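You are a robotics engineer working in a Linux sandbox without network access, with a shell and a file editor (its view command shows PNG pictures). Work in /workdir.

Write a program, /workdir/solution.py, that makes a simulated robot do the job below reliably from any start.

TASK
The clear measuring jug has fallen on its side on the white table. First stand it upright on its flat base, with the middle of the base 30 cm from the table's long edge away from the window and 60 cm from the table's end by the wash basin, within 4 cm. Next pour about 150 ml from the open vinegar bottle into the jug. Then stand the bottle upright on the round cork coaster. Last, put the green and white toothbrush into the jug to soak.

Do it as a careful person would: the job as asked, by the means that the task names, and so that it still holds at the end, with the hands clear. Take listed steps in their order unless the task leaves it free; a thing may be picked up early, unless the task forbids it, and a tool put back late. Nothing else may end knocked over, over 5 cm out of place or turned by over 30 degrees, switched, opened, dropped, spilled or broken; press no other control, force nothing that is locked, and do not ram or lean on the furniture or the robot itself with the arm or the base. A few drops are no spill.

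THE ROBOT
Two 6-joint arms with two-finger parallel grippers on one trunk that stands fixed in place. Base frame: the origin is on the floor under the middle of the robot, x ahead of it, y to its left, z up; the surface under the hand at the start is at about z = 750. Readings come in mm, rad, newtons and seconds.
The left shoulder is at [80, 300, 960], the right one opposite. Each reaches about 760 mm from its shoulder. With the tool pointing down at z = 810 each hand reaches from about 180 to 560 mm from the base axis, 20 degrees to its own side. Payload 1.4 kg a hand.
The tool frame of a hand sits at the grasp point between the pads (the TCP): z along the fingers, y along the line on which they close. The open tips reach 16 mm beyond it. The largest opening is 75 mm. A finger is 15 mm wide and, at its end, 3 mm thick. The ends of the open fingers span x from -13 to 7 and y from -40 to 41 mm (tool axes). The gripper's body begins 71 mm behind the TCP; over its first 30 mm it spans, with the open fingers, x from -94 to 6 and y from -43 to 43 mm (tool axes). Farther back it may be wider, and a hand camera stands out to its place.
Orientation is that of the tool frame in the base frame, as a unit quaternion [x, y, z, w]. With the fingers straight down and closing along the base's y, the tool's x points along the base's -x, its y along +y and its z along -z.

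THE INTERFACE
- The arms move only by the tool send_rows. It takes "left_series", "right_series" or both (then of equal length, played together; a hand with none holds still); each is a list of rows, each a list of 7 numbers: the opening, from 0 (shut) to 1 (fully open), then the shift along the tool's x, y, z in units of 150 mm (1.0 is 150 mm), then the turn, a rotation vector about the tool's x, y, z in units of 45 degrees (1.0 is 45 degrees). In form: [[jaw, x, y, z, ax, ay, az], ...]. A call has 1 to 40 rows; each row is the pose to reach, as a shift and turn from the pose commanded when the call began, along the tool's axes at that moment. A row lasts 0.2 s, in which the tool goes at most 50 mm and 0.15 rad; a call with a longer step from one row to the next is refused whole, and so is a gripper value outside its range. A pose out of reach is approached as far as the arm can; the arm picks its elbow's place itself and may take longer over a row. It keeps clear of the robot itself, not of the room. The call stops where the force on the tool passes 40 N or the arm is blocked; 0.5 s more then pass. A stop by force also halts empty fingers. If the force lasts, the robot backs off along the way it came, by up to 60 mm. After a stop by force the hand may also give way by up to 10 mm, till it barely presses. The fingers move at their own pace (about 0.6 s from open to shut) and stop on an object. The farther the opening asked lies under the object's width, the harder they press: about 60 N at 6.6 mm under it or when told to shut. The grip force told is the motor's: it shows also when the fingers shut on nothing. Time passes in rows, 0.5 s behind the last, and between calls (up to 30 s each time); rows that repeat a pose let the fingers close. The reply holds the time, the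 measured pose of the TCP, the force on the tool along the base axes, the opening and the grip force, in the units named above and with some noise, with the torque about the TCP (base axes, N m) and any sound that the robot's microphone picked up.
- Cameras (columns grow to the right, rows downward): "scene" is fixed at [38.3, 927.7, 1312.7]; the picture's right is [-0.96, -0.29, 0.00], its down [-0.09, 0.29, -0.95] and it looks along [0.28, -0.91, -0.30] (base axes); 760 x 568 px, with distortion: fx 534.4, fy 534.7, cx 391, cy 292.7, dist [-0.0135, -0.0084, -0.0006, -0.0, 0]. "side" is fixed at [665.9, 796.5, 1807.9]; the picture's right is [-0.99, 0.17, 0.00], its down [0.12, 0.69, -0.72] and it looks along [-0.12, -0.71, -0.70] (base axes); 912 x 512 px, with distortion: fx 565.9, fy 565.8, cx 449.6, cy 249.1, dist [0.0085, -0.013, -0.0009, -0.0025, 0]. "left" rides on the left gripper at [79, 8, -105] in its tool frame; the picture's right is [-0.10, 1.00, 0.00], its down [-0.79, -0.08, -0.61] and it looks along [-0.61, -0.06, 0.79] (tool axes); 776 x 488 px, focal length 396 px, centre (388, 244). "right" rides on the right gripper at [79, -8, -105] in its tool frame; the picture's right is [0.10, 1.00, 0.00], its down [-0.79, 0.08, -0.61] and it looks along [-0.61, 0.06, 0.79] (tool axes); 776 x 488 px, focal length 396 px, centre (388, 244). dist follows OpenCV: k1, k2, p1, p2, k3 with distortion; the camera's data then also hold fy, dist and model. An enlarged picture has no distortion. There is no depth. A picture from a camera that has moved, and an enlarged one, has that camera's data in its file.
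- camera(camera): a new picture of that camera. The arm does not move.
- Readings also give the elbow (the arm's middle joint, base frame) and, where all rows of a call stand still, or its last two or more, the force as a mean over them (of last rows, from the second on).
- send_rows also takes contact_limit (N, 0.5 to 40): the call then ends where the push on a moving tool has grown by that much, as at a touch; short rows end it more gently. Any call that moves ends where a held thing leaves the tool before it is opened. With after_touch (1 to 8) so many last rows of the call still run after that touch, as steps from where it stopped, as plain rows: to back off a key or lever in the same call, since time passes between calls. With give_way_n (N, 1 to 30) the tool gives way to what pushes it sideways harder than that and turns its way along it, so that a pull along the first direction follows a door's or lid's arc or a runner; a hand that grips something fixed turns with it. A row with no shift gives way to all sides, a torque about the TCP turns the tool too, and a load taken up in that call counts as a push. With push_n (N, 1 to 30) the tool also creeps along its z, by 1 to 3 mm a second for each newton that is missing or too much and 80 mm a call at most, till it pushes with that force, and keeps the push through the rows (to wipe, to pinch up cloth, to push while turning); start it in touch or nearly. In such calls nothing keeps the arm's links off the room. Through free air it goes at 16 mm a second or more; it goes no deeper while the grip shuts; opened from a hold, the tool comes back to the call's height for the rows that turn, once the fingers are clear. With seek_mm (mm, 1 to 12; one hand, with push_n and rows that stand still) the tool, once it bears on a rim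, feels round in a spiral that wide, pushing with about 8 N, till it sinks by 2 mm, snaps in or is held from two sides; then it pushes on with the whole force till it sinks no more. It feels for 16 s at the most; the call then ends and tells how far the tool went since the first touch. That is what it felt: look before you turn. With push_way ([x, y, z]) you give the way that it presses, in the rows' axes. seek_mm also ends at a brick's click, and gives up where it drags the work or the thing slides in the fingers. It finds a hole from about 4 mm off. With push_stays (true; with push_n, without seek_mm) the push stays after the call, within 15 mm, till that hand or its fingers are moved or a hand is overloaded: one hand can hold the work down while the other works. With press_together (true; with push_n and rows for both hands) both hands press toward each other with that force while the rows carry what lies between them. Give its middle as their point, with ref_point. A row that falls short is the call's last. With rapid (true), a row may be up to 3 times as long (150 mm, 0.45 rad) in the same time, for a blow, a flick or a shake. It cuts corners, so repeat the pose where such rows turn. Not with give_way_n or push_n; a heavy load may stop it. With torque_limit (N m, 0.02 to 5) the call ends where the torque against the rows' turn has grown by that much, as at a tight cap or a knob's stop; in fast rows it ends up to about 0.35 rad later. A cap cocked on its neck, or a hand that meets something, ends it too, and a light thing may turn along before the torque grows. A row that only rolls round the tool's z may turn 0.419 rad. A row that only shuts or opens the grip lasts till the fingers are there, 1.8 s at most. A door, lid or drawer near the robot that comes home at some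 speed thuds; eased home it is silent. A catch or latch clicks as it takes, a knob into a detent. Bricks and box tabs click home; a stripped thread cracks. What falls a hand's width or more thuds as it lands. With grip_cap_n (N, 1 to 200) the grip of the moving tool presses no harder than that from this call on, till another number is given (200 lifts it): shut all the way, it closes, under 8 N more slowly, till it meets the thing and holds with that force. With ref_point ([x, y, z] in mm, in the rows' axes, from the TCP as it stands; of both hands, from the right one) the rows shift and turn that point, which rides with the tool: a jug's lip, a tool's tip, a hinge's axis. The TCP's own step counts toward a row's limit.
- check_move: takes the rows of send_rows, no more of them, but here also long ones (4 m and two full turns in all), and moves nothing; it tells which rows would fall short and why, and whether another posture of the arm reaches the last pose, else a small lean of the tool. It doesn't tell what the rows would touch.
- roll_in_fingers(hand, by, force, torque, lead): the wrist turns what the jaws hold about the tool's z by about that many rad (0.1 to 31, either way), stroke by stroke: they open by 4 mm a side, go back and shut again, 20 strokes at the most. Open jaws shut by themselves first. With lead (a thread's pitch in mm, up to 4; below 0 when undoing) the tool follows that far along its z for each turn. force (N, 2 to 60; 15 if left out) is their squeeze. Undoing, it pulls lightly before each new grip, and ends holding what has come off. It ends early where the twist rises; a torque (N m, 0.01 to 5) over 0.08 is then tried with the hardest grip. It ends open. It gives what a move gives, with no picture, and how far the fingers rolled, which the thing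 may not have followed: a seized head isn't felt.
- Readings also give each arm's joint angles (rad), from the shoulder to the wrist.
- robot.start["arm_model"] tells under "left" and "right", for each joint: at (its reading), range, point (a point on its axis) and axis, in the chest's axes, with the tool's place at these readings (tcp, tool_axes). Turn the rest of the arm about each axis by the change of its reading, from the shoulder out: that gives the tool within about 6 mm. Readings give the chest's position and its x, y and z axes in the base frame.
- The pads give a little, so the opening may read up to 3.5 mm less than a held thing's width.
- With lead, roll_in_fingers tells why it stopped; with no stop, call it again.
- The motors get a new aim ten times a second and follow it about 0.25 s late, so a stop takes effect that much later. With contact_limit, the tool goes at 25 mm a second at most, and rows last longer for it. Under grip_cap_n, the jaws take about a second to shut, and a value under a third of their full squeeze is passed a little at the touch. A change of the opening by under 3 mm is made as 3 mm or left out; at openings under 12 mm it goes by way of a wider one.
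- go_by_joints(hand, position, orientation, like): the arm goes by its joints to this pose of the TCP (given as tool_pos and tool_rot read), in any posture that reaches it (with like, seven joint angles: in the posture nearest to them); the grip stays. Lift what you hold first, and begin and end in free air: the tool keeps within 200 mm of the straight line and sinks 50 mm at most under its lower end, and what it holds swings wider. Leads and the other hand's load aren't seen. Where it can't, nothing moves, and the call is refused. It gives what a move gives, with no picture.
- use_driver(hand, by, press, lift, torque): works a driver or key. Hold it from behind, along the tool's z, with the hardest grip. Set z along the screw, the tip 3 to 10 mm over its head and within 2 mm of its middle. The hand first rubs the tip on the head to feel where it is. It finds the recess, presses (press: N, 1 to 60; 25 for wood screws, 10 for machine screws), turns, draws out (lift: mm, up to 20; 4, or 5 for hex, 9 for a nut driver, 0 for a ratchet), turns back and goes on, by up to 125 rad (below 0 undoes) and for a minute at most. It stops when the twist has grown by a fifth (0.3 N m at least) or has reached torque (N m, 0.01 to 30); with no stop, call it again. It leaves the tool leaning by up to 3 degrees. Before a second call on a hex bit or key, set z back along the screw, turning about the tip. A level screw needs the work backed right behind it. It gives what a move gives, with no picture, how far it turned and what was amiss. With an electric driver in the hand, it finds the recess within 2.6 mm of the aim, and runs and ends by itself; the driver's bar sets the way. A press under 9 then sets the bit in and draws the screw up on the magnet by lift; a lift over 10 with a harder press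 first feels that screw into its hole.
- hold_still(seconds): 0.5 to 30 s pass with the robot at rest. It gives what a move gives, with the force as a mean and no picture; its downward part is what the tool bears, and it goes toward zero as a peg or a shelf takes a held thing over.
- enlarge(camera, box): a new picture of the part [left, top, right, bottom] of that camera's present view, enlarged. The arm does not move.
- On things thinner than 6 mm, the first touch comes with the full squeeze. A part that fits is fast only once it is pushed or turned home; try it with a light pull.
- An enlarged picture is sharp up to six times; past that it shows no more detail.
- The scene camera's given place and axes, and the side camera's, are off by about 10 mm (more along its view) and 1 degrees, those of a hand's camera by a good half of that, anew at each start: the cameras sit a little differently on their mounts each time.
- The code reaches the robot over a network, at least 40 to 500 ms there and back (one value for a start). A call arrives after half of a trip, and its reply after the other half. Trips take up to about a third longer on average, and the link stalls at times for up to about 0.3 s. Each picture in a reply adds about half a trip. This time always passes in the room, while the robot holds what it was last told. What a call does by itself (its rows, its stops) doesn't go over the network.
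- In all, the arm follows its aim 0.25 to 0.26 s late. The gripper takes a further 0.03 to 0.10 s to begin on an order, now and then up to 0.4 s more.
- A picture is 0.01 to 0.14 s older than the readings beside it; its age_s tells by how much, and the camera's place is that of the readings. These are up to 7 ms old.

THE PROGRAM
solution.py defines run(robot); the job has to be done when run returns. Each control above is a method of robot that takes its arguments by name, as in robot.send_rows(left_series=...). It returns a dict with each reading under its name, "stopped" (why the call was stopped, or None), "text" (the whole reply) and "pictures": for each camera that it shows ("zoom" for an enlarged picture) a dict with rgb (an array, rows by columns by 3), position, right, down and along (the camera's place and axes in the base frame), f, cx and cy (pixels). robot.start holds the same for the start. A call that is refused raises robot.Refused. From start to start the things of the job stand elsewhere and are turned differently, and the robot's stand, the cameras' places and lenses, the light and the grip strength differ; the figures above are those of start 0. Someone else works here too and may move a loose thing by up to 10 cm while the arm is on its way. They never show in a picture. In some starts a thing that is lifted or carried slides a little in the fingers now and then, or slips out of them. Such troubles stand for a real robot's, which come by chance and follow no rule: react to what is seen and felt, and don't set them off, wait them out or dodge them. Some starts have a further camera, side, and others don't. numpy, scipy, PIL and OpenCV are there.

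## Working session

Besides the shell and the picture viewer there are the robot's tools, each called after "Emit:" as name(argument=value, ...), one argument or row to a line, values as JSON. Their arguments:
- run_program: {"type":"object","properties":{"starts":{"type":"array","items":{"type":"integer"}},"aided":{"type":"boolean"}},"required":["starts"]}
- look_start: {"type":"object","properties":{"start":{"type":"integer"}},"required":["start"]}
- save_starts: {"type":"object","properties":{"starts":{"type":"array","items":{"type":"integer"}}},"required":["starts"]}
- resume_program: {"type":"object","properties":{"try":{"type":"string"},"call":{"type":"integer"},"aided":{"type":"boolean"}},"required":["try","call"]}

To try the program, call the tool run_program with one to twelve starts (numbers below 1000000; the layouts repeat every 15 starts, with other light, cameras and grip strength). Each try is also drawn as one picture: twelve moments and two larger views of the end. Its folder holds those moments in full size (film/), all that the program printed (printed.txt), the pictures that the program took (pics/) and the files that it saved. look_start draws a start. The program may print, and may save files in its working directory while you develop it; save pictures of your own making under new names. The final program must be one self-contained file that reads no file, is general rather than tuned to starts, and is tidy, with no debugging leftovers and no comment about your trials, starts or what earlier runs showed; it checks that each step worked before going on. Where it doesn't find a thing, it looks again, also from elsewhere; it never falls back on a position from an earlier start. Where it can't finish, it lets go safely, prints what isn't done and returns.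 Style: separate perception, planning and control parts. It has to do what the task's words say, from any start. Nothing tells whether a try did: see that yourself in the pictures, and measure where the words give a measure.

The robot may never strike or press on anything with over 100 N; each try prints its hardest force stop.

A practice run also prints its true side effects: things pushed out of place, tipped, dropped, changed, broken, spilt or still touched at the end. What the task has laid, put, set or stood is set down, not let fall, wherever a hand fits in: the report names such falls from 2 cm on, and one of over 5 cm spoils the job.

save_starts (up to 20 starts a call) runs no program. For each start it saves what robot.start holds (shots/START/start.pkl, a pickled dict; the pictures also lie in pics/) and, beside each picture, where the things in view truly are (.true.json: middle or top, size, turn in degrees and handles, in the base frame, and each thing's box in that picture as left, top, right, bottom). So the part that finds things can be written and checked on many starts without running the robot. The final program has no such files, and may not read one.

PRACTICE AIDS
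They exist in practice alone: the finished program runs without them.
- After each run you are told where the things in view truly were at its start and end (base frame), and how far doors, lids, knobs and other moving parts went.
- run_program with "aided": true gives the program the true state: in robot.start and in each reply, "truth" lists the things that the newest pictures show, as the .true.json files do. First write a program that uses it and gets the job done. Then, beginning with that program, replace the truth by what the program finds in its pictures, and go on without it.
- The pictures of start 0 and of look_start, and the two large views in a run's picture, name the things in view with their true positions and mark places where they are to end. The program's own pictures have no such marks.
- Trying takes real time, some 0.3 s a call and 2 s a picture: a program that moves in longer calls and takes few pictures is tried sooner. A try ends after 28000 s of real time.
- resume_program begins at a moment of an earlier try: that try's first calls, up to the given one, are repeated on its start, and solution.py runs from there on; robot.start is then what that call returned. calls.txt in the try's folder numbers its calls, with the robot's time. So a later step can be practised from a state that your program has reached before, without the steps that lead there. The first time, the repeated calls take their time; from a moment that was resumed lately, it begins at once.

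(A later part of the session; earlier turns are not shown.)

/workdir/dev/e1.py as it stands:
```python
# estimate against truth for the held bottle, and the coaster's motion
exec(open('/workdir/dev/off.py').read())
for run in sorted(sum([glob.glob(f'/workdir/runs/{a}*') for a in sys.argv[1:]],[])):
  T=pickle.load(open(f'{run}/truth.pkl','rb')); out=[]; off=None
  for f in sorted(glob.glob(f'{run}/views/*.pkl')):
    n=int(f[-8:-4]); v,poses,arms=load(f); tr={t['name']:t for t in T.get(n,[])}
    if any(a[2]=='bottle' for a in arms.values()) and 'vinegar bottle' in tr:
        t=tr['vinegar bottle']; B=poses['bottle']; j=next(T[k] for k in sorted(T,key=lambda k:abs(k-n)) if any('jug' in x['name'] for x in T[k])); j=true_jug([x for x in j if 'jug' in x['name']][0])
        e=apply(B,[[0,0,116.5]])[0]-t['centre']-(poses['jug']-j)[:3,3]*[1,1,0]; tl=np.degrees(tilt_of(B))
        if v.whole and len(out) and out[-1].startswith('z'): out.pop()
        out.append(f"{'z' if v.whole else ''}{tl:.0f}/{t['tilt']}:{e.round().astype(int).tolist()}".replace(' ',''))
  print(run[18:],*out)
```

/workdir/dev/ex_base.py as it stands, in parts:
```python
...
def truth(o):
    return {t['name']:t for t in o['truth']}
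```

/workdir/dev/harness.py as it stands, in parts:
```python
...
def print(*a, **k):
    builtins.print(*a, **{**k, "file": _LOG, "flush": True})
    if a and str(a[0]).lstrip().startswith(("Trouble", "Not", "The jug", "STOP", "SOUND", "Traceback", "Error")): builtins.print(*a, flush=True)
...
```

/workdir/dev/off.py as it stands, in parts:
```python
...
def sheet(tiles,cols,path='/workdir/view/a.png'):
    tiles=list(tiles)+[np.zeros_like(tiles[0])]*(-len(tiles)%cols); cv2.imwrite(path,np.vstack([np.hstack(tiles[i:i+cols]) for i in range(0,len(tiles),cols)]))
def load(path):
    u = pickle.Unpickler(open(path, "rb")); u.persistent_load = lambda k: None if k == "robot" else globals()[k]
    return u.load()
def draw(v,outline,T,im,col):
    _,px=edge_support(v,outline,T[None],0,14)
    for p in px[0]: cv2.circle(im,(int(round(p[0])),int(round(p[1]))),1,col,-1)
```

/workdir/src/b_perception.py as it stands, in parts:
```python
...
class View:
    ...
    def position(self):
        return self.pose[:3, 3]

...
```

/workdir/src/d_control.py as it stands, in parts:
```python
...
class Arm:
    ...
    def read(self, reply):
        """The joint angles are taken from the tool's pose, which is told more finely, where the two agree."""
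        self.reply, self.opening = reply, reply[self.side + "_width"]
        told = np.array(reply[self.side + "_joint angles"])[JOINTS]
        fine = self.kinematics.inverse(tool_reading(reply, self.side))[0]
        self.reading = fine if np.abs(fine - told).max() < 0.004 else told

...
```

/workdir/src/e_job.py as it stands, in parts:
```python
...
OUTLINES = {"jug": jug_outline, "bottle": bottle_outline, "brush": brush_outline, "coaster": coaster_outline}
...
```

```bash
cd /workdir && cat src/b_things.py; sed -n 30,60p runs/027_start23/log.txt | cut -c1-250
```

```text
# --------------------------------------------------------------------------------------
# Perception: finding the things
# --------------------------------------------------------------------------------------

WORK_AREA = ((150.0, 760.0), (-620.0, 660.0))       # the part of the table that is searched


def curve(points):
    """The middles and directions of the pieces of a line through points (..., n, 3)."""
    return (points[..., 1:, :] + points[..., :-1, :]) / 2, np.diff(points, axis=-2)


def ring(radius, z, count):
    return curve(heading(np.linspace(0, 2 * np.pi, count + 1)) * np.reshape(radius, (-1, 1)) + [0, 0, z])


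def front(eye, radius, z, count):
    """The part of a ring that faces the eyes (n, 3)."""
    angles = np.arctan2(eye[:, 1], eye[:, 0])[:, None] + np.linspace(-1.25, 1.25, count + 1)
    return curve(heading(angles) * radius + [0, 0, z])


def flanks(eye, lower, upper, count):
    """The two outlines of a cone between two (radius, height), as seen from eyes (n, 3)."""
    (r0, z0), (r1, z1) = lower, upper
    at_eye = r0 + (r1 - r0) / (z1 - z0) * (eye[:, 2] - z0)
    spread = np.arccos(np.clip(at_eye / (np.hypot(eye[:, 0], eye[:, 1]) + 1e-6), -1, 1))
    radii, heights = np.linspace(r0, r1, count + 1)[:, None], np.linspace(z0, z1, count + 1)[:, None]
    return [curve(heading(np.arctan2(eye[:, 1], eye[:, 0]) + s * spread)[:, None] * radii + heights * UP) for s in (-1, 1)]


def jug_body(eye, n):
    return [ring(Jug.RIM_RADIUS, Jug.HEIGHT, 3 * n), ring(Jug.BASE_RADIUS - 1, 2, 3 * n),
            *flanks(eye, (Jug.radius(6), 6), (Jug.radius(130), 130), 3 * n // 2)]


def jug_outline(eye, n):
    angle = np.linspace(-np.pi, np.pi, 4 * n + 1)
    rim = Jug.RIM_RADIUS + Jug.SPOUT * np.exp(-((np.abs(angle) - np.pi) / 0.31) ** 2)
    bar = np.linspace(Jug.HANDLE[-1], Jug.HANDLE[-3], n + 1)
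    across = unit(np.cross(bar - eye[:, None], UP) * Jug.HANDLE_HALF) * Jug.HANDLE_HALF
    return [curve(heading(angle) * rim[:, None] + [0, 0, Jug.HEIGHT]), curve(bar + across), curve(bar - across),
            *jug_body(eye, n)[1:]]


def bottle_outline(eye, n):
    lines = [front(eye, Bottle.RADIUS, z, n) for z in Bottle.LABEL] + [front(eye, Bottle.RADIUS - 2, 2, n)]
    lines += [ring(Bottle.RING_RADIUS, Bottle.RING_Z + z, n) for z in (-2.5, 2.5)] + [ring(Bottle.LIP_RADIUS, Bottle.HEIGHT, n)]
    return lines + flanks(eye, (Bottle.RADIUS, 10), (Bottle.RADIUS, 128), 2 * n) + flanks(eye, (30.3, 145), (17.7, 180), n)


def coaster_outline(eye, n):
    return [ring(Coaster.RADIUS, Coaster.HEIGHT - 1, 6 * n)]


def brush_outline(eye, n):
    x = np.linspace(-Brush.HALF + 4, Brush.HALF - 4, 3 * n + 1)
    line = x[:, None] * [1, 0, 0]
    across = unit(np.cross(eye[:, None] - line, [1, 0, 0])) * np.interp(x, Brush.STATIONS, Brush.RADII)[:, None]
    return [curve(line + across), curve(line - across)]


def edge_support(view, outline, poses, blur_mm=0.0, detail=10):
    """For each pose and each point of the outline, how well the picture has an edge along it there."""
    relative = inverse(view.pose) @ poses
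    lines = outline(inverse(relative)[:, :3, 3], detail)
    points, ways = (np.concatenate([np.broadcast_to(line[k], (len(poses),) + line[k].shape[-2:]) for line in lines], 1)
                    .astype(np.float32) for k in (0, 1))
    relative = relative.astype(np.float32)
    points, ways = apply(relative, points), ways @ np.swapaxes(relative[:, :3, :3], 1, 2)
    u, v = (ways[..., k] * points[..., 2] - points[..., k] * ways[..., 2] for k in (0, 1))
    pixels = view.local(points)
    field = lookup(view.edges(blur_mm * view.f / max(np.median(points[:, 0, 2]), 100)), pixels)
    return (field[..., 0] * (u * u - v * v) + field[..., 1] * 2 * u * v) / (u * u + v * v + 1e-9), pixels


def edge_score(views, outline, poses, blur_mm=0.0, detail=10):
    return sum(edge_support(view, outline, poses, blur_mm, detail)[0].mean(1) for view in views)


def evidence(views, outline, T):
    """For each point of the outline: its support summed over the views, and how many of them see it."""
    total = seen = 0.0
    for view in views:
        support, pixels = edge_support(view, outline, T[None])
        total, seen = total + support[0], seen + lookup(view.mask, pixels)[0]
    return total, seen


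def agreement(views, outline, T):
    """The mean support of the outline where it is in view, and how many whole views of it that makes."""
    total, seen = evidence(views, outline, T)
    return total.mean() / (seen.mean() + 1e-6), seen.mean()


def confidence(views, outline, T):
    """High only if every line of the outline is supported, and in several views."""
    cuts = np.cumsum([points.shape[-2] for points, _ in outline(np.ones((1, 3)), 10)])[:-1]
    total, seen = (np.array([part.mean() for part in np.split(values, cuts)]) for values in evidence(views, outline, T))
    return np.exp(np.log(np.maximum(total / (seen + 1), 0.02)).mean())


def fit_outline(views, outline, start, spread, pivot, blurs=(4, 3, 2, 1.4, 1, 0.7, 0, 0), axes=np.eye(3), trust=0.004):
    """The pose near start that fits the edges best.

    Spread is that of its turn about the pivot and of its shift, along the axes; trust is the start's weight.
    """
    rng, spread, samples = np.random.default_rng(0), np.asarray(spread, float), 120
    middle = apply(start, [pivot])[0]

    def moved(x):
        x = x * spread
        return pose(turn(x[..., :3] @ axes.T), middle + x[..., 3:] @ axes.T) @ shift(-middle) @ start

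    mean, shape = np.zeros(6), np.eye(6)
    for blur_mm in np.repeat(blurs, 2):
        x = mean + rng.normal(size=(samples, 6)) @ np.linalg.cholesky(shape).T
        x[0] = mean
        score = edge_score(views, outline, moved(x), blur_mm)
        best = x[np.argsort(-score + trust * abs(score.max()) * (x ** 2).sum(1))[:samples // 8]]
        shape = 0.3 * shape + 0.7 * (best - mean).T @ (best - mean) / len(best) + 1e-5 * np.eye(6)
        mean = best.mean(0)
    return moved(mean)


def area_grid(z, step, area):
    """A level grid of points (n, m, 3) over an area, given by its bounds in x and in y."""
    return np.stack(np.meshgrid(*(np.arange(a, b, step) for a, b in area), [z], indexing="ij"), -1)[:, :, 0]


def colour_share(views, name, points):
    """In what share of the views that see them the points have that colour; one view alone counts less."""
    total = seen = 0.0
    for view in views:
        pixels = view.project(points)
        total, seen = total + lookup(view.colour(name), pixels), seen + lookup(view.mask, pixels).astype(np.float32)
    return total / (seen + 0.3)


def peaks(score, points, count, apart):
    """Indices of the highest scores whose points lie apart."""
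    score, points, found = score.ravel().copy(), points.reshape(score.size, -1), []
    while len(found) < count and np.isfinite(score.max()):
        found.append(int(score.argmax()))
        score[np.linalg.norm(points - points[found[-1]], axis=1) < apart] = -np.inf
    return found


def viewing(views, point, radius):
    """The views that show something of a ball round the point."""
    probes = point + radius * np.vstack([np.eye(3), -np.eye(3), np.zeros((1, 3))])
    return [view for view in views if view.sees(probes).sum() >= 2]


def best_fit(views, outline, starts, spread, pivot, least):
    """Fit from several starts. The best pose, if its outline is supported well enough."""
    fits = []
    for start in starts:
        useful = viewing(views, apply(start, [pivot])[0], 50)
        if useful:
            T = fit_outline(useful, outline, start, spread, pivot)
            support, seen = agreement(useful, outline, T)
            if support > least and seen > 1.2:
                fits.append(T)
    return max(fits, key=lambda T: confidence(views, outline, T), default=None)


def find_table_corner(views):
    """Pose of the corner between the near long edge and the left end, x across the table; None if unclear."""
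    def line(axis, offsets, along):
        slopes = np.radians(np.arange(-6, 6.01, 0.2))
        grid = np.stack(np.meshgrid(offsets, along, [TABLE_Z], indexing="ij"), -1)[:, :, 0][..., [axis, 1 - axis, 2]]
        total, seen = np.zeros((2,) + grid.shape[:2], np.float32)
        for view in views:
            pixels = view.project(grid)
            way = unit(view.project(grid + np.eye(3)[1 - axis]) - pixels)
            field = lookup(view.edges(1.4), pixels)
            total += field[..., 0] * (way[..., 0] ** 2 - way[..., 1] ** 2) + field[..., 1] * 2 * way.prod(-1)
            seen += lookup(view.mask, pixels)
        evidence = total / (seen + 0.7)
        rows = np.arange(len(offsets))[:, None] + slopes[:, None, None] * (along - along.mean()) / (offsets[1] - offsets[0])
        score = lookup(evidence, np.stack(np.broadcast_arrays(np.arange(len(along)), rows), -1)).mean(-1)
        k, i = np.unravel_index(score.argmax(), score.shape)
        return offsets[i] - slopes[k] * along.mean(), slopes[k], score[k, i]

    x0, dx, front = line(0, np.arange(80, 400, 1.0), np.arange(-200, 620, 5.0))
    y0, dy, end = line(1, np.arange(380, 850, 1.0), x0 + np.arange(10, 400, 5.0))
    if min(front, end) < 0.15 or abs(dx + dy) > 0.04:
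        return None
    x = (x0 + dx * y0) / (1 - dx * dy)
    return pose(about(2, -dx), [x, y0 + dy * x, TABLE_Z])


def find_coaster(views, area):
    grid = area_grid(TABLE_Z + Coaster.HEIGHT, 4.0, area)
    radius = 4.0 * np.hypot(*np.mgrid[-16:17, -16:17])
    inner, outer = (radius > Bottle.RADIUS) & (radius < Coaster.RADIUS - 3), (radius > Coaster.RADIUS + 4) & (radius < 66)
    score = cv2.filter2D(colour_share(views, "cork", grid), -1, inner / inner.sum() - 0.7 * outer / outer.sum())
    if score.max() < 0.35:
        return None
    start = shift(grid.reshape(-1, 3)[score.argmax()] - [0, 0, Coaster.HEIGHT])
    return best_fit(views, coaster_outline, [start], [0, 0, 0, 4, 4, 0], (0, 0, 0), 0.15)


def find_bottle(views, area):
    """The standing bottle, by its blue neck ring and label and then by its outline."""
    grid = area_grid(TABLE_Z + Coaster.HEIGHT / 2, 2.0, area)
    radius = 2.0 * np.hypot(*np.mgrid[-19:20, -19:20])
    band, disc = np.abs(radius - Bottle.RING_RADIUS + 1) < 2, radius < Bottle.RADIUS + 3
    neck = cv2.filter2D(colour_share(views, "blue", grid + Bottle.RING_Z * UP), -1, band / band.sum())
    label = sum(cv2.filter2D(colour_share(views, "blue", grid + z * UP), -1, disc / disc.sum()) for z in (25, 70, 115))
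    score = neck * np.minimum(label, 0.15)
    if score.max() < 0.003:
        return None
    starts = shift(grid.reshape(-1, 3)[[k for k in peaks(score, grid, 8, 25) if score.ravel()[k] > 0.1 * score.max()]])
    starts = starts[np.argsort(-edge_score(views, bottle_outline, starts, 2.0))[:2]]
    return best_fit(views, bottle_outline, starts, [0, 0, 0, 4, 4, 2], (0, 0, 120), 0.25)


def lying_jug(middle, yaw, roll=0.0):
    """Poses of the jug on its side with its mouth toward yaw; at roll 0 the handle points down."""
    R = about(2, yaw) @ about(1, np.pi / 2 - Jug.TAPER) @ about(2, roll)
    return pose(R, middle) @ shift([0, 0, -Jug.HEIGHT / 2])


def jug_candidates(views, places, poses_at, count):
    """The most promising of the poses (places, ways, 4, 4) that poses_at gives."""
    total, seen = np.zeros((len(places), poses_at(places[:1]).shape[1])), np.zeros(len(places))
    for view in views:
        shown = view.sees(places[:, None] + circle(50, 0, 6)).mean(1)
        for part in np.array_split(np.nonzero(shown > 0.3)[0], 24):
            if len(part):
                poses = poses_at(places[part]).reshape(-1, 4, 4)
                total[part] += edge_score([view], jug_body, poses, 4.0, 4).reshape(len(part), -1)
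                seen[part] += shown[part]
    score = total / (seen[:, None] + 1.5)
    best = np.argsort(-score.max(1))[:600]
    poses = poses_at(places[best]).reshape(-1, 4, 4)
    return poses[peaks(score[best], apply(poses, [[0, 0, 0], [0, 0, Jug.HEIGHT]]), count, 45)]


def find_jug(views, area):
    """The jug, lying or standing."""
    pivot, yaws = (0, 0, Jug.HEIGHT / 2), np.radians(np.arange(0, 360, 12))
    places = area_grid(TABLE_Z + Jug.radius(pivot[2]) + 2, 10.0, area).reshape(-1, 3)
    lying = jug_candidates(views, places, lambda p: lying_jug(p[:, None], yaws), 6)
    places = area_grid(TABLE_Z + pivot[2], 6.0, area).reshape(-1, 3)
    standing = jug_candidates(views, places, lambda p: shift(p[:, None] - pivot), 3)
    fits = [best_fit(views, jug_body, lying, [0.03, 0.03, 0.08, 6, 6, 2.5], pivot, 0.25),
            best_fit(views, jug_body, standing, [0, 0, 0, 5, 5, 0], pivot, 0.25)]
    fits = [T for T in fits if T is not None]
    return turned_jug(views, max(fits, key=lambda T: confidence(views, jug_body, T))) if fits else None


def turned_jug(views, body):
    """The jug turned about its axis to where its handle and spout are seen."""
    pivot = (0, 0, Jug.HEIGHT / 2)
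    views = viewing(views, apply(body, [pivot])[0], 70)
    poses = body @ pose(about(2, np.radians(np.arange(0, 360, 3))))
    poses = poses[apply(poses, Jug.HANDLE)[..., 2].min(1) > TABLE_Z - 2]
    start = poses[edge_score(views, jug_outline, poses, 1.5).argmax()]
    spread = [0, 0, 0.03, 1.5, 1.5, 0] if is_upright(body) else [0.015] * 3 + [1.5] * 3
    return fit_outline(views, jug_outline, start, spread, pivot, (1.4, 1, 0.7, 0, 0))


def find_brush(views, area):
    """The lying brush, by its green grip; the head is on the side where the outline goes on."""
    grid = area_grid(TABLE_Z + Brush.AXIS_Z, 2.0, area)
    share, offsets = colour_share(views, "green", grid), 2.0 * np.moveaxis(np.mgrid[-22:23, -22:23], 0, -1)
    yaws, scores = np.radians(np.arange(0, 180, 7.5)), []
    for yaw in yaws:
        along, across = np.abs(np.moveaxis(offsets @ about(2, yaw)[:2, :2], -1, 0))
        inner, outer = (along < 29) & (across < 4.5), (along < 40) & (across > 10) & (across < 16)
        scores.append(cv2.filter2D(share, -1, inner / inner.sum() - 1.5 * outer / outer.sum()))
    best, yaw = np.max(scores, 0), yaws[np.argmax(scores, 0)]
    starts = [pose(about(2, yaw.ravel()[k] + flip), grid.reshape(-1, 3)[k]) @ shift([-np.mean(Brush.GREEN), 0, 0])
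              for k in peaks(best, grid, 2, 60) if best.ravel()[k] > 0.35 for flip in (0, np.pi)]
    pivot = (np.mean(Brush.GREEN), 0, 0)
    T = best_fit(views, brush_outline, starts, [0, 0, 0.05, 1.5, 1.5, 1], pivot, 0.25)
    return None if T is None else slide_to_grip(views, T)


def slide_to_grip(views, T, reach=15):
    """The brush's pose, slid along its length to where its green grip is seen."""
    x = np.arange(-Brush.HALF - reach, reach + 10, 1.0)
    share = colour_share(views, "green", apply(T, x[:, None] * [1, 0, 0]))
    slides = np.arange(-reach, reach + 0.1, 0.5)
    inside = np.abs(x - slides[:, None] - np.mean(Brush.GREEN)) < np.ptp(Brush.GREEN) / 2
    score = inside @ (share - 0.4 * share.max()) - 0.01 * np.abs(slides)
    return T @ shift([slides[score.argmax()], 0, 0])


def find_dipped_brush(views, jug):
    """The brush where it stands on the jug's floor and leans on the rim, by its green grip."""
    feet = np.vstack([circle(radius, Jug.FLOOR + 4, count) for radius, count in ((18, 12), (32, 24), (43, 36))])
    along = unit(feet[:, None] - circle(Jug.RIM_RADIUS - 8, Jug.HEIGHT, 72))
    x = np.linspace(*Brush.GREEN, 8)[:, None] - Brush.HALF
    share = colour_share(views, "green", apply(jug, feet[:, None, None] + x * along[..., None, :])).mean(-1)
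    i, j = np.unravel_index(share.argmax(), share.shape)
    if share[i, j] < 0.52:
        return None
    R = tool_axes(along[i, j], np.cross(along[i, j], [1, 0, 0])) @ about(1, -np.pi / 2)
    return jug @ pose(R, feet[i]) @ shift([-Brush.HALF, 0, 0])


def find_sprayer(views, area):
    """The spray bottle, by its green nozzle, trigger and collar."""
    grid, yaws = area_grid(TABLE_Z, 4.0, area), np.radians(np.arange(0, 360, 10))
    layers = [blur(colour_share(views, "green", grid + z * UP), 1.0) for _, _, z in Sprayer.GREEN]
    cells = np.moveaxis(np.indices(grid.shape[:2]), 0, -1)
    score = np.array([sum(lookup(layer, (cells + offset[:2] / 4.0)[..., ::-1])
                          for layer, offset in zip(layers, Sprayer.GREEN @ about(2, yaw).T)) for yaw in yaws])
    k, i, j = np.unravel_index(score.argmax(), score.shape)
    return pose(about(2, yaws[k]), grid[i, j]) if score.max() > 0.4 * len(layers) else None


71.0:0/33/2.9s 74.0:0/48/2.8s 77.0:0/54/2.9s 79.0:0/49/2.6s 81.0:0/47/2.6s 83.0:0/45/2.7s 85.0:0/45/2.6s 87.0:24/45/2.6s 87.6:47/29/2.5s 88.8:77/29/2.6s 89.9:99/28/2.4s 90.4:117/20/2.5s 90.7:137/14/2.5s 
  settled 147 load 0.72
== put_bottle: call 147, t 327, cpu 86, mem 399
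  move 0.8 load 0.60
  hold bottle [ 3. -2.  8.] [ 0. -4.  1.] 0.47  hold bottle [16. -1. 13.] [-0. -4.  0.] 0.56 1.05 63.0
  recheck coaster [-3.  -4.3  0. ] 0.41 1.0
  move 7.7 8.0 7.4 7.5 load 0.16
  down [15.3  5.7 14.8] 4.1
  found bottle [460. 455. 756.] 2 0.39
  found brush [ 332. -213.  756.] 3 0.14
== soak_brush: call 184, t 414, cpu 100, mem 399
  plans brush [-1.0, 1.3]
  move 1.6 load 0.00
  recheck brush [ 9.3 -2.9  0. ] 0.88 0.4
  move 1.4 load 0.00
  recheck brush [ 6.8 -1.4  0. ] 0.86 0.43
  move 0.7 load 0.00
  hold brush [ 1. -1.  3.] [0. 1. 1.] 0.62  hold brush [-4.  2. 29.] [-1. 25. -1.] 0.79 0.33 7.6
  hold brush [-5. -0. -2.] [-1.  2. -0.] 0.53  hold brush [-28.   0.  -5.] [ 0.  0. -1.] 0.66 1.22 7.6
  recheck jug [-2. -5.  0.] 0.61 0.99
  move 3.6 0.4 load 0.00
  move 3.1 1.6 load 0.00
  found jug [500. -46. 750.] 2 0.33
  found brush [529.  33. 757.] 2 0.25
== soak_brush: call 221, t 491, cpu 120, mem 399
  plans brush [-1.0, -1.0]
  plans brush [-1.0, -1.0]
Trouble: no hand can take the brush as it lies
  found jug [500. -47. 750.] 2 0.32
  found bottle [460. 455. 757.] 3 0.39
  found coaster [456. 457. 750.] 3 0.25
```

```bash
cd /workdir && cat dev/off.py dev/b1.py; ls runs/027_start23/views | tr '\n' ' '; ls runs/027_start23/*.pkl
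```

```text
import sys,json,glob,pickle,types,time; sys.path.insert(0,'/workdir/dev')
src=''.join(open(f).read() for f in sorted(glob.glob('/workdir/src/[a-e]_*.py')))
exec(compile(src,'sol','exec'),globals())
np.set_printoptions(precision=2,suppress=True,linewidth=200)
def layout(s):
    T={}
    for f in glob.glob(f'/workdir/shots/{s}/pics/*.true.json'):
        for t in json.load(open(f))['things']: T[t['name']]=t
    return T
def true_jug(t):
    c=np.array(t['centre'],float); h=np.array(t['handles'][0],float)-c
    tilt=np.radians(t['tilt']); yaw=np.radians(t['yaw'])
    if t['tilt']<20: return pose(about(2,yaw),c-14.5*heading(yaw)-72.5*UP)
    a=heading(yaw-np.pi/2)*np.sin(tilt)+UP*np.cos(tilt); x=unit(h-a*(h@a))
    return pose(np.c_[x,np.cross(a,x),a],c-14.5*x-72.5*a)
def true_spray(t):
    b=lathe([0,130,200,235],[1,1,.35,.35],8) if 0 else None
    body=lathe([0,130,200,235],[45,45,16,16],6)*[1,.65,1]
    head=np.array(list(itertools.product(np.arange(-60,45,8),(-12,12),np.arange(200,272,8))))
    return apply(pose(about(2,np.radians(t['yaw'])),[t['centre'][0],t['centre'][1],750]),np.vstack([body+[8,0,0],head+[4,0,0]]))
def plot(x,ys,lo,hi,title='',size=(380,170),grid=10):
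    im=np.full((size[1],size[0],3),255,np.uint8); X=lambda x_:(np.asarray(x_)-x[0])/(x[-1]-x[0])*(size[0]-1); Y=lambda y:(hi-np.asarray(y))/(hi-lo)*(size[1]-1)
    for g in np.arange(np.ceil(x[0]/grid)*grid,x[-1],grid): cv2.line(im,(int(X(g)),0),(int(X(g)),size[1]),(220,220,220))
    for g in (0,0.5): cv2.line(im,(0,int(Y(g))),(size[0],int(Y(g))),(220,220,220))
    for y,c in zip(ys,[(255,0,0),(0,0,255),(0,0,0),(0,160,0)]): cv2.polylines(im,[np.int32(np.c_[X(x),Y(y)])],False,c,1,cv2.LINE_AA)
    cv2.putText(im,title,(size[0]-200,16),0,0.5,(0,0,0)); cv2.rectangle(im,(0,0),(size[0]-1,size[1]-1),0); return im
def sheet(tiles,cols,path='/workdir/view/a.png'):
    tiles=list(tiles)+[np.zeros_like(tiles[0])]*(-len(tiles)%cols); cv2.imwrite(path,np.vstack([np.hstack(tiles[i:i+cols]) for i in range(0,len(tiles),cols)]))
def load(path):
    u = pickle.Unpickler(open(path, "rb")); u.persistent_load = lambda k: None if k == "robot" else globals()[k]
    return u.load()
def draw(v,outline,T,im,col):
    _,px=edge_support(v,outline,T[None],0,14)
    for p in px[0]: cv2.circle(im,(int(round(p[0])),int(round(p[1]))),1,col,-1)
exec(open('/workdir/dev/off.py').read())
tiles=[]
for run,a,b in [(x.split(':')[0],*map(int,x.split(':')[1:])) for x in sys.argv[1:]]:
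  T=pickle.load(open(f'runs/{run}/truth.pkl','rb')); S=pickle.load(open(f'runs/{run}/sends.pkl','rb'))
  job,_=load(sorted(glob.glob(f'runs/{run}/cp_*.pkl'),key=lambda f:abs(int(f.split('_')[-1][:-4])-a))[0])
  for n,side,ld,q0,c0,c,q,stop,F,M,op in S:
    if a<=n<=b:
        P=job.calibration.tool(side,q); low=apply(P,[[-9,0,13],[0,0,16],[7,0,16]])[:,2].min()-750
        print(n,side[0],P[:3,3].round(1),'tip %.1f'%low,'zdir',P[:3,2].round(2),np.round(F),op,stop and stop[:20])
  for f in sorted(glob.glob(f'runs/{run}/views/*.pkl')):
    n=int(f[-8:-4])
    if a<=n<=b+4:
        v,poses,arms=load(f); im=v.rgb[...,::-1].copy()
        if 'brush' in poses: draw(v,brush_outline,poses['brush'],im,(0,0,255))
        cv2.putText(im,run[9:]+' %d'%n,(150,20),0,0.7,(0,0,255)); tiles.append(im[:400,130:650]); print('  view',n,(v.expected-v.pose)[:3,3].round(1),[t['centre'] for t in T.get(n,[]) if 'brush' in t['name']])
sheet(tiles[:6],3)
0011.pkl 0014.pkl 0017.pkl 0021.pkl 0024.pkl 0027.pkl 0030.pkl 0033.pkl 0037.pkl 0040.pkl 0043.pkl 0046.pkl 0049.pkl 0052.pkl 0055.pkl 0060.pkl 0063.pkl 0069.pkl 0076.pkl 0078.pkl 0089.pkl 0093.pkl 0098.pkl 0101.pkl 0107.pkl 0112.pkl 0115.pkl 0117.pkl 0119.pkl 0121.pkl 0123.pkl 0125.pkl 0127.pkl 0129.pkl 0131.pkl 0133.pkl 0135.pkl 0137.pkl 0139.pkl 0141.pkl 0143.pkl 0146.pkl 0154.pkl 0156.pkl 0171.pkl 0175.pkl 0180.pkl 0184.pkl 0188.pkl 0191.pkl 0198.pkl 0203.pkl 0205.pkl 0217.pkl 0221.pkl 0226.pkl 0230.pkl 0235.pkl 0239.pkl 0244.pkl 0248.pkl 0253.pkl 0257.pkl 0262.pkl 0266.pkl 0271.pkl 0275.pkl 0280.pkl 0284.pkl 0289.pkl 0293.pkl runs/027_start23/cp_147.pkl
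runs/027_start23/cp_184.pkl
runs/027_start23/cp_221.pkl
runs/027_start23/cp_239.pkl
runs/027_start23/cp_257.pkl
runs/027_start23/cp_275.pkl
runs/027_start23/cp_293.pkl
runs/027_start23/cp_56.pkl
runs/027_start23/cp_93.pkl
runs/027_start23/sends.pkl
runs/027_start23/truth.pkl
```

```bash
cd /workdir && cat > dev/v1.py <<'EOF'
exec(open('/workdir/dev/off.py').read())
run=sys.argv[1]; tiles=[]
T=pickle.load(open(f'runs/{run}/truth.pkl','rb'))
for n in map(int,sys.argv[2:]):
    v,poses,arms=load(f'runs/{run}/views/{n:04d}.pkl'); im=v.rgb[...,::-1].copy()
    im[v.mask==0]=im[v.mask==0]*0.6
    for k,c in (('jug',(0,255,255)),('brush',(0,0,255)),('bottle',(255,0,255)),('coaster',(0,255,0))):
        if poses.get(k) is not None: draw(v,OUTLINES[k],poses[k],im,c)
    cv2.putText(im,run[4:]+' %d'%n,(10,20),0,0.7,(0,0,255)); tiles.append(cv2.resize(im,(776,488)))
    print(n,v.side,v.position.round(),[(t['name'][:8],t['centre']) for t in T.get(n,[]) if any(w in t['name'] for w in ('brush','jug','vinegar','coaster'))])
sheet(tiles,2)
EOF
python3 dev/v1.py 027_start23 154 156 198 205 217 221
```

```text
154 right [323. 203. 997.] [('measurin', [512.0, -49.0, 822.0]), ('vinegar ', [464.0, 446.0, 886.0]), ('coaster', [455.0, 444.0, 753.0]), ('old toot', [397.0, -234.0, 758.0])]
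156 left [361. 497. 846.] [('measurin', [512.0, -49.0, 822.0]), ('vinegar ', [464.0, 446.0, 886.0]), ('coaster', [455.0, 444.0, 753.0]), ('old toot', [397.0, -234.0, 758.0])]
198 right [ 355. -228.  947.] [('measurin', [512.0, -49.0, 822.0]), ('vinegar ', [463.0, 448.0, 872.0]), ('coaster', [461.0, 451.0, 753.0]), ('old toot', [396.0, -235.0, 838.0])]
205 right [ 467. -136. 1064.] [('measurin', [512.0, -49.0, 822.0]), ('vinegar ', [463.0, 448.0, 872.0]), ('coaster', [461.0, 451.0, 753.0]), ('old toot', [494.0, -27.0, 1063.0])]
217 right [ 447. -223. 1132.] [('measurin', [512.0, -49.0, 822.0]), ('vinegar ', [463.0, 448.0, 872.0]), ('coaster', [461.0, 451.0, 753.0]), ('old toot', [509.0, -25.0, 837.0])]
221 right [ 323.   24. 1141.] [('measurin', [512.0, -49.0, 822.0]), ('vinegar ', [463.0, 448.0, 872.0]), ('coaster', [461.0, 451.0, 753.0]), ('old toot', [509.0, -25.0, 837.0])]
```

View /workdir/view/a.png

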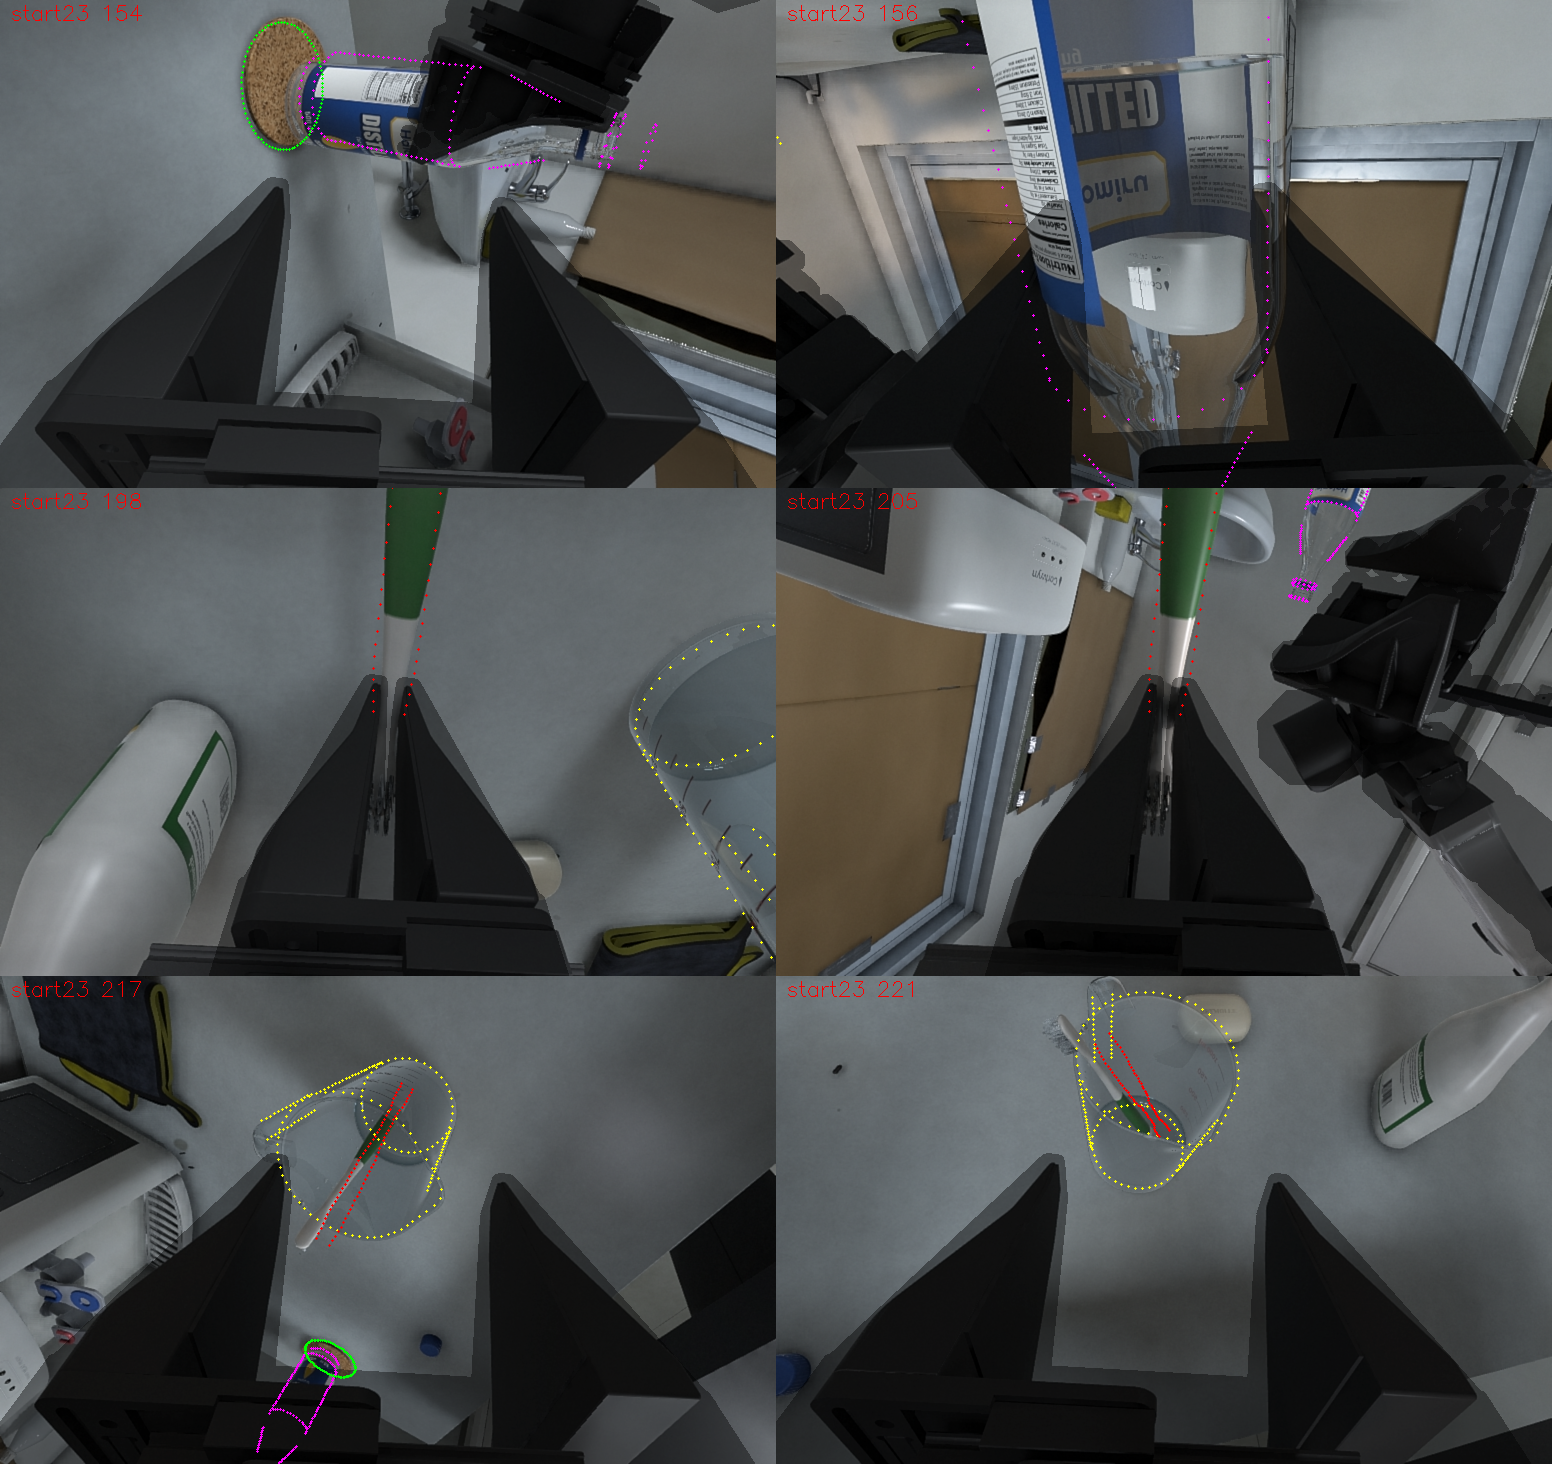

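```bash
cd /workdir && python3 dev/v1.py 027_start23 171 175 180 184 188 191; python3 dev/e1.py 027 | cut -c1-220
```

```text
171 left [ 370.  275. 1124.] [('measurin', [512.0, -49.0, 822.0]), ('vinegar ', [463.0, 448.0, 872.0]), ('coaster', [461.0, 451.0, 753.0]), ('old toot', [397.0, -234.0, 758.0])]
175 left [ 288.  512. 1126.] [('measurin', [512.0, -49.0, 822.0]), ('vinegar ', [463.0, 448.0, 872.0]), ('coaster', [461.0, 451.0, 753.0]), ('old toot', [397.0, -234.0, 758.0])]
180 right [ 278. -300. 1133.] [('measurin', [512.0, -49.0, 822.0]), ('vinegar ', [463.0, 448.0, 872.0]), ('coaster', [461.0, 451.0, 753.0]), ('old toot', [397.0, -234.0, 758.0])]
184 right [ 126.  -85. 1133.] [('measurin', [512.0, -49.0, 822.0]), ('vinegar ', [463.0, 448.0, 872.0]), ('coaster', [461.0, 451.0, 753.0]), ('old toot', [397.0, -234.0, 758.0])]
188 right [ 337. -222.  963.] [('measurin', [512.0, -49.0, 822.0]), ('vinegar ', [463.0, 448.0, 872.0]), ('coaster', [461.0, 451.0, 753.0]), ('old toot', [397.0, -234.0, 758.0])]
191 right [ 346. -227.  906.] [('measurin', [512.0, -49.0, 822.0]), ('vinegar ', [463.0, 448.0, 872.0]), ('coaster', [461.0, 451.0, 753.0]), ('old toot', [397.0, -234.0, 758.0])]
start22 1/1:[-8,-11,-3] 0/1:[-7,-4,-4] 39/39:[-10,-5,-5] z78/77:[-7,0,-6] 0/5:[-10,5,3] 0/5:[-9,5,4]
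start23 1/1:[-1,-7,31] 1/2:[0,-4,26] 39/39:[-13,-23,16] z78/77:[-21,-17,-3] 0/3:[-17,-6,21] 0/3:[-17,-5,22]
start24 1/0:[-1,0,-1] 1/0:[-1,1,0] 40/40:[-4,-3,0] z75/75:[-4,-3,0] 0/1:[-2,-4,0] 0/1:[-1,-4,0]
start26 2/2:[-4,-3,3] 0/1:[-4,-4,3] 39/40:[-8,-8,0] z80/80:[-9,-6,-3] 0/1:[-10,-7,1] 0/1:[-9,-7,2]
start27 2/2:[-7,4,5] 1/2:[-8,1,3] 39/39:[-13,-5,1] z76/74:[-12,0,-1] 0/2:[-24,1,2] 0/2:[-24,1,2]
```

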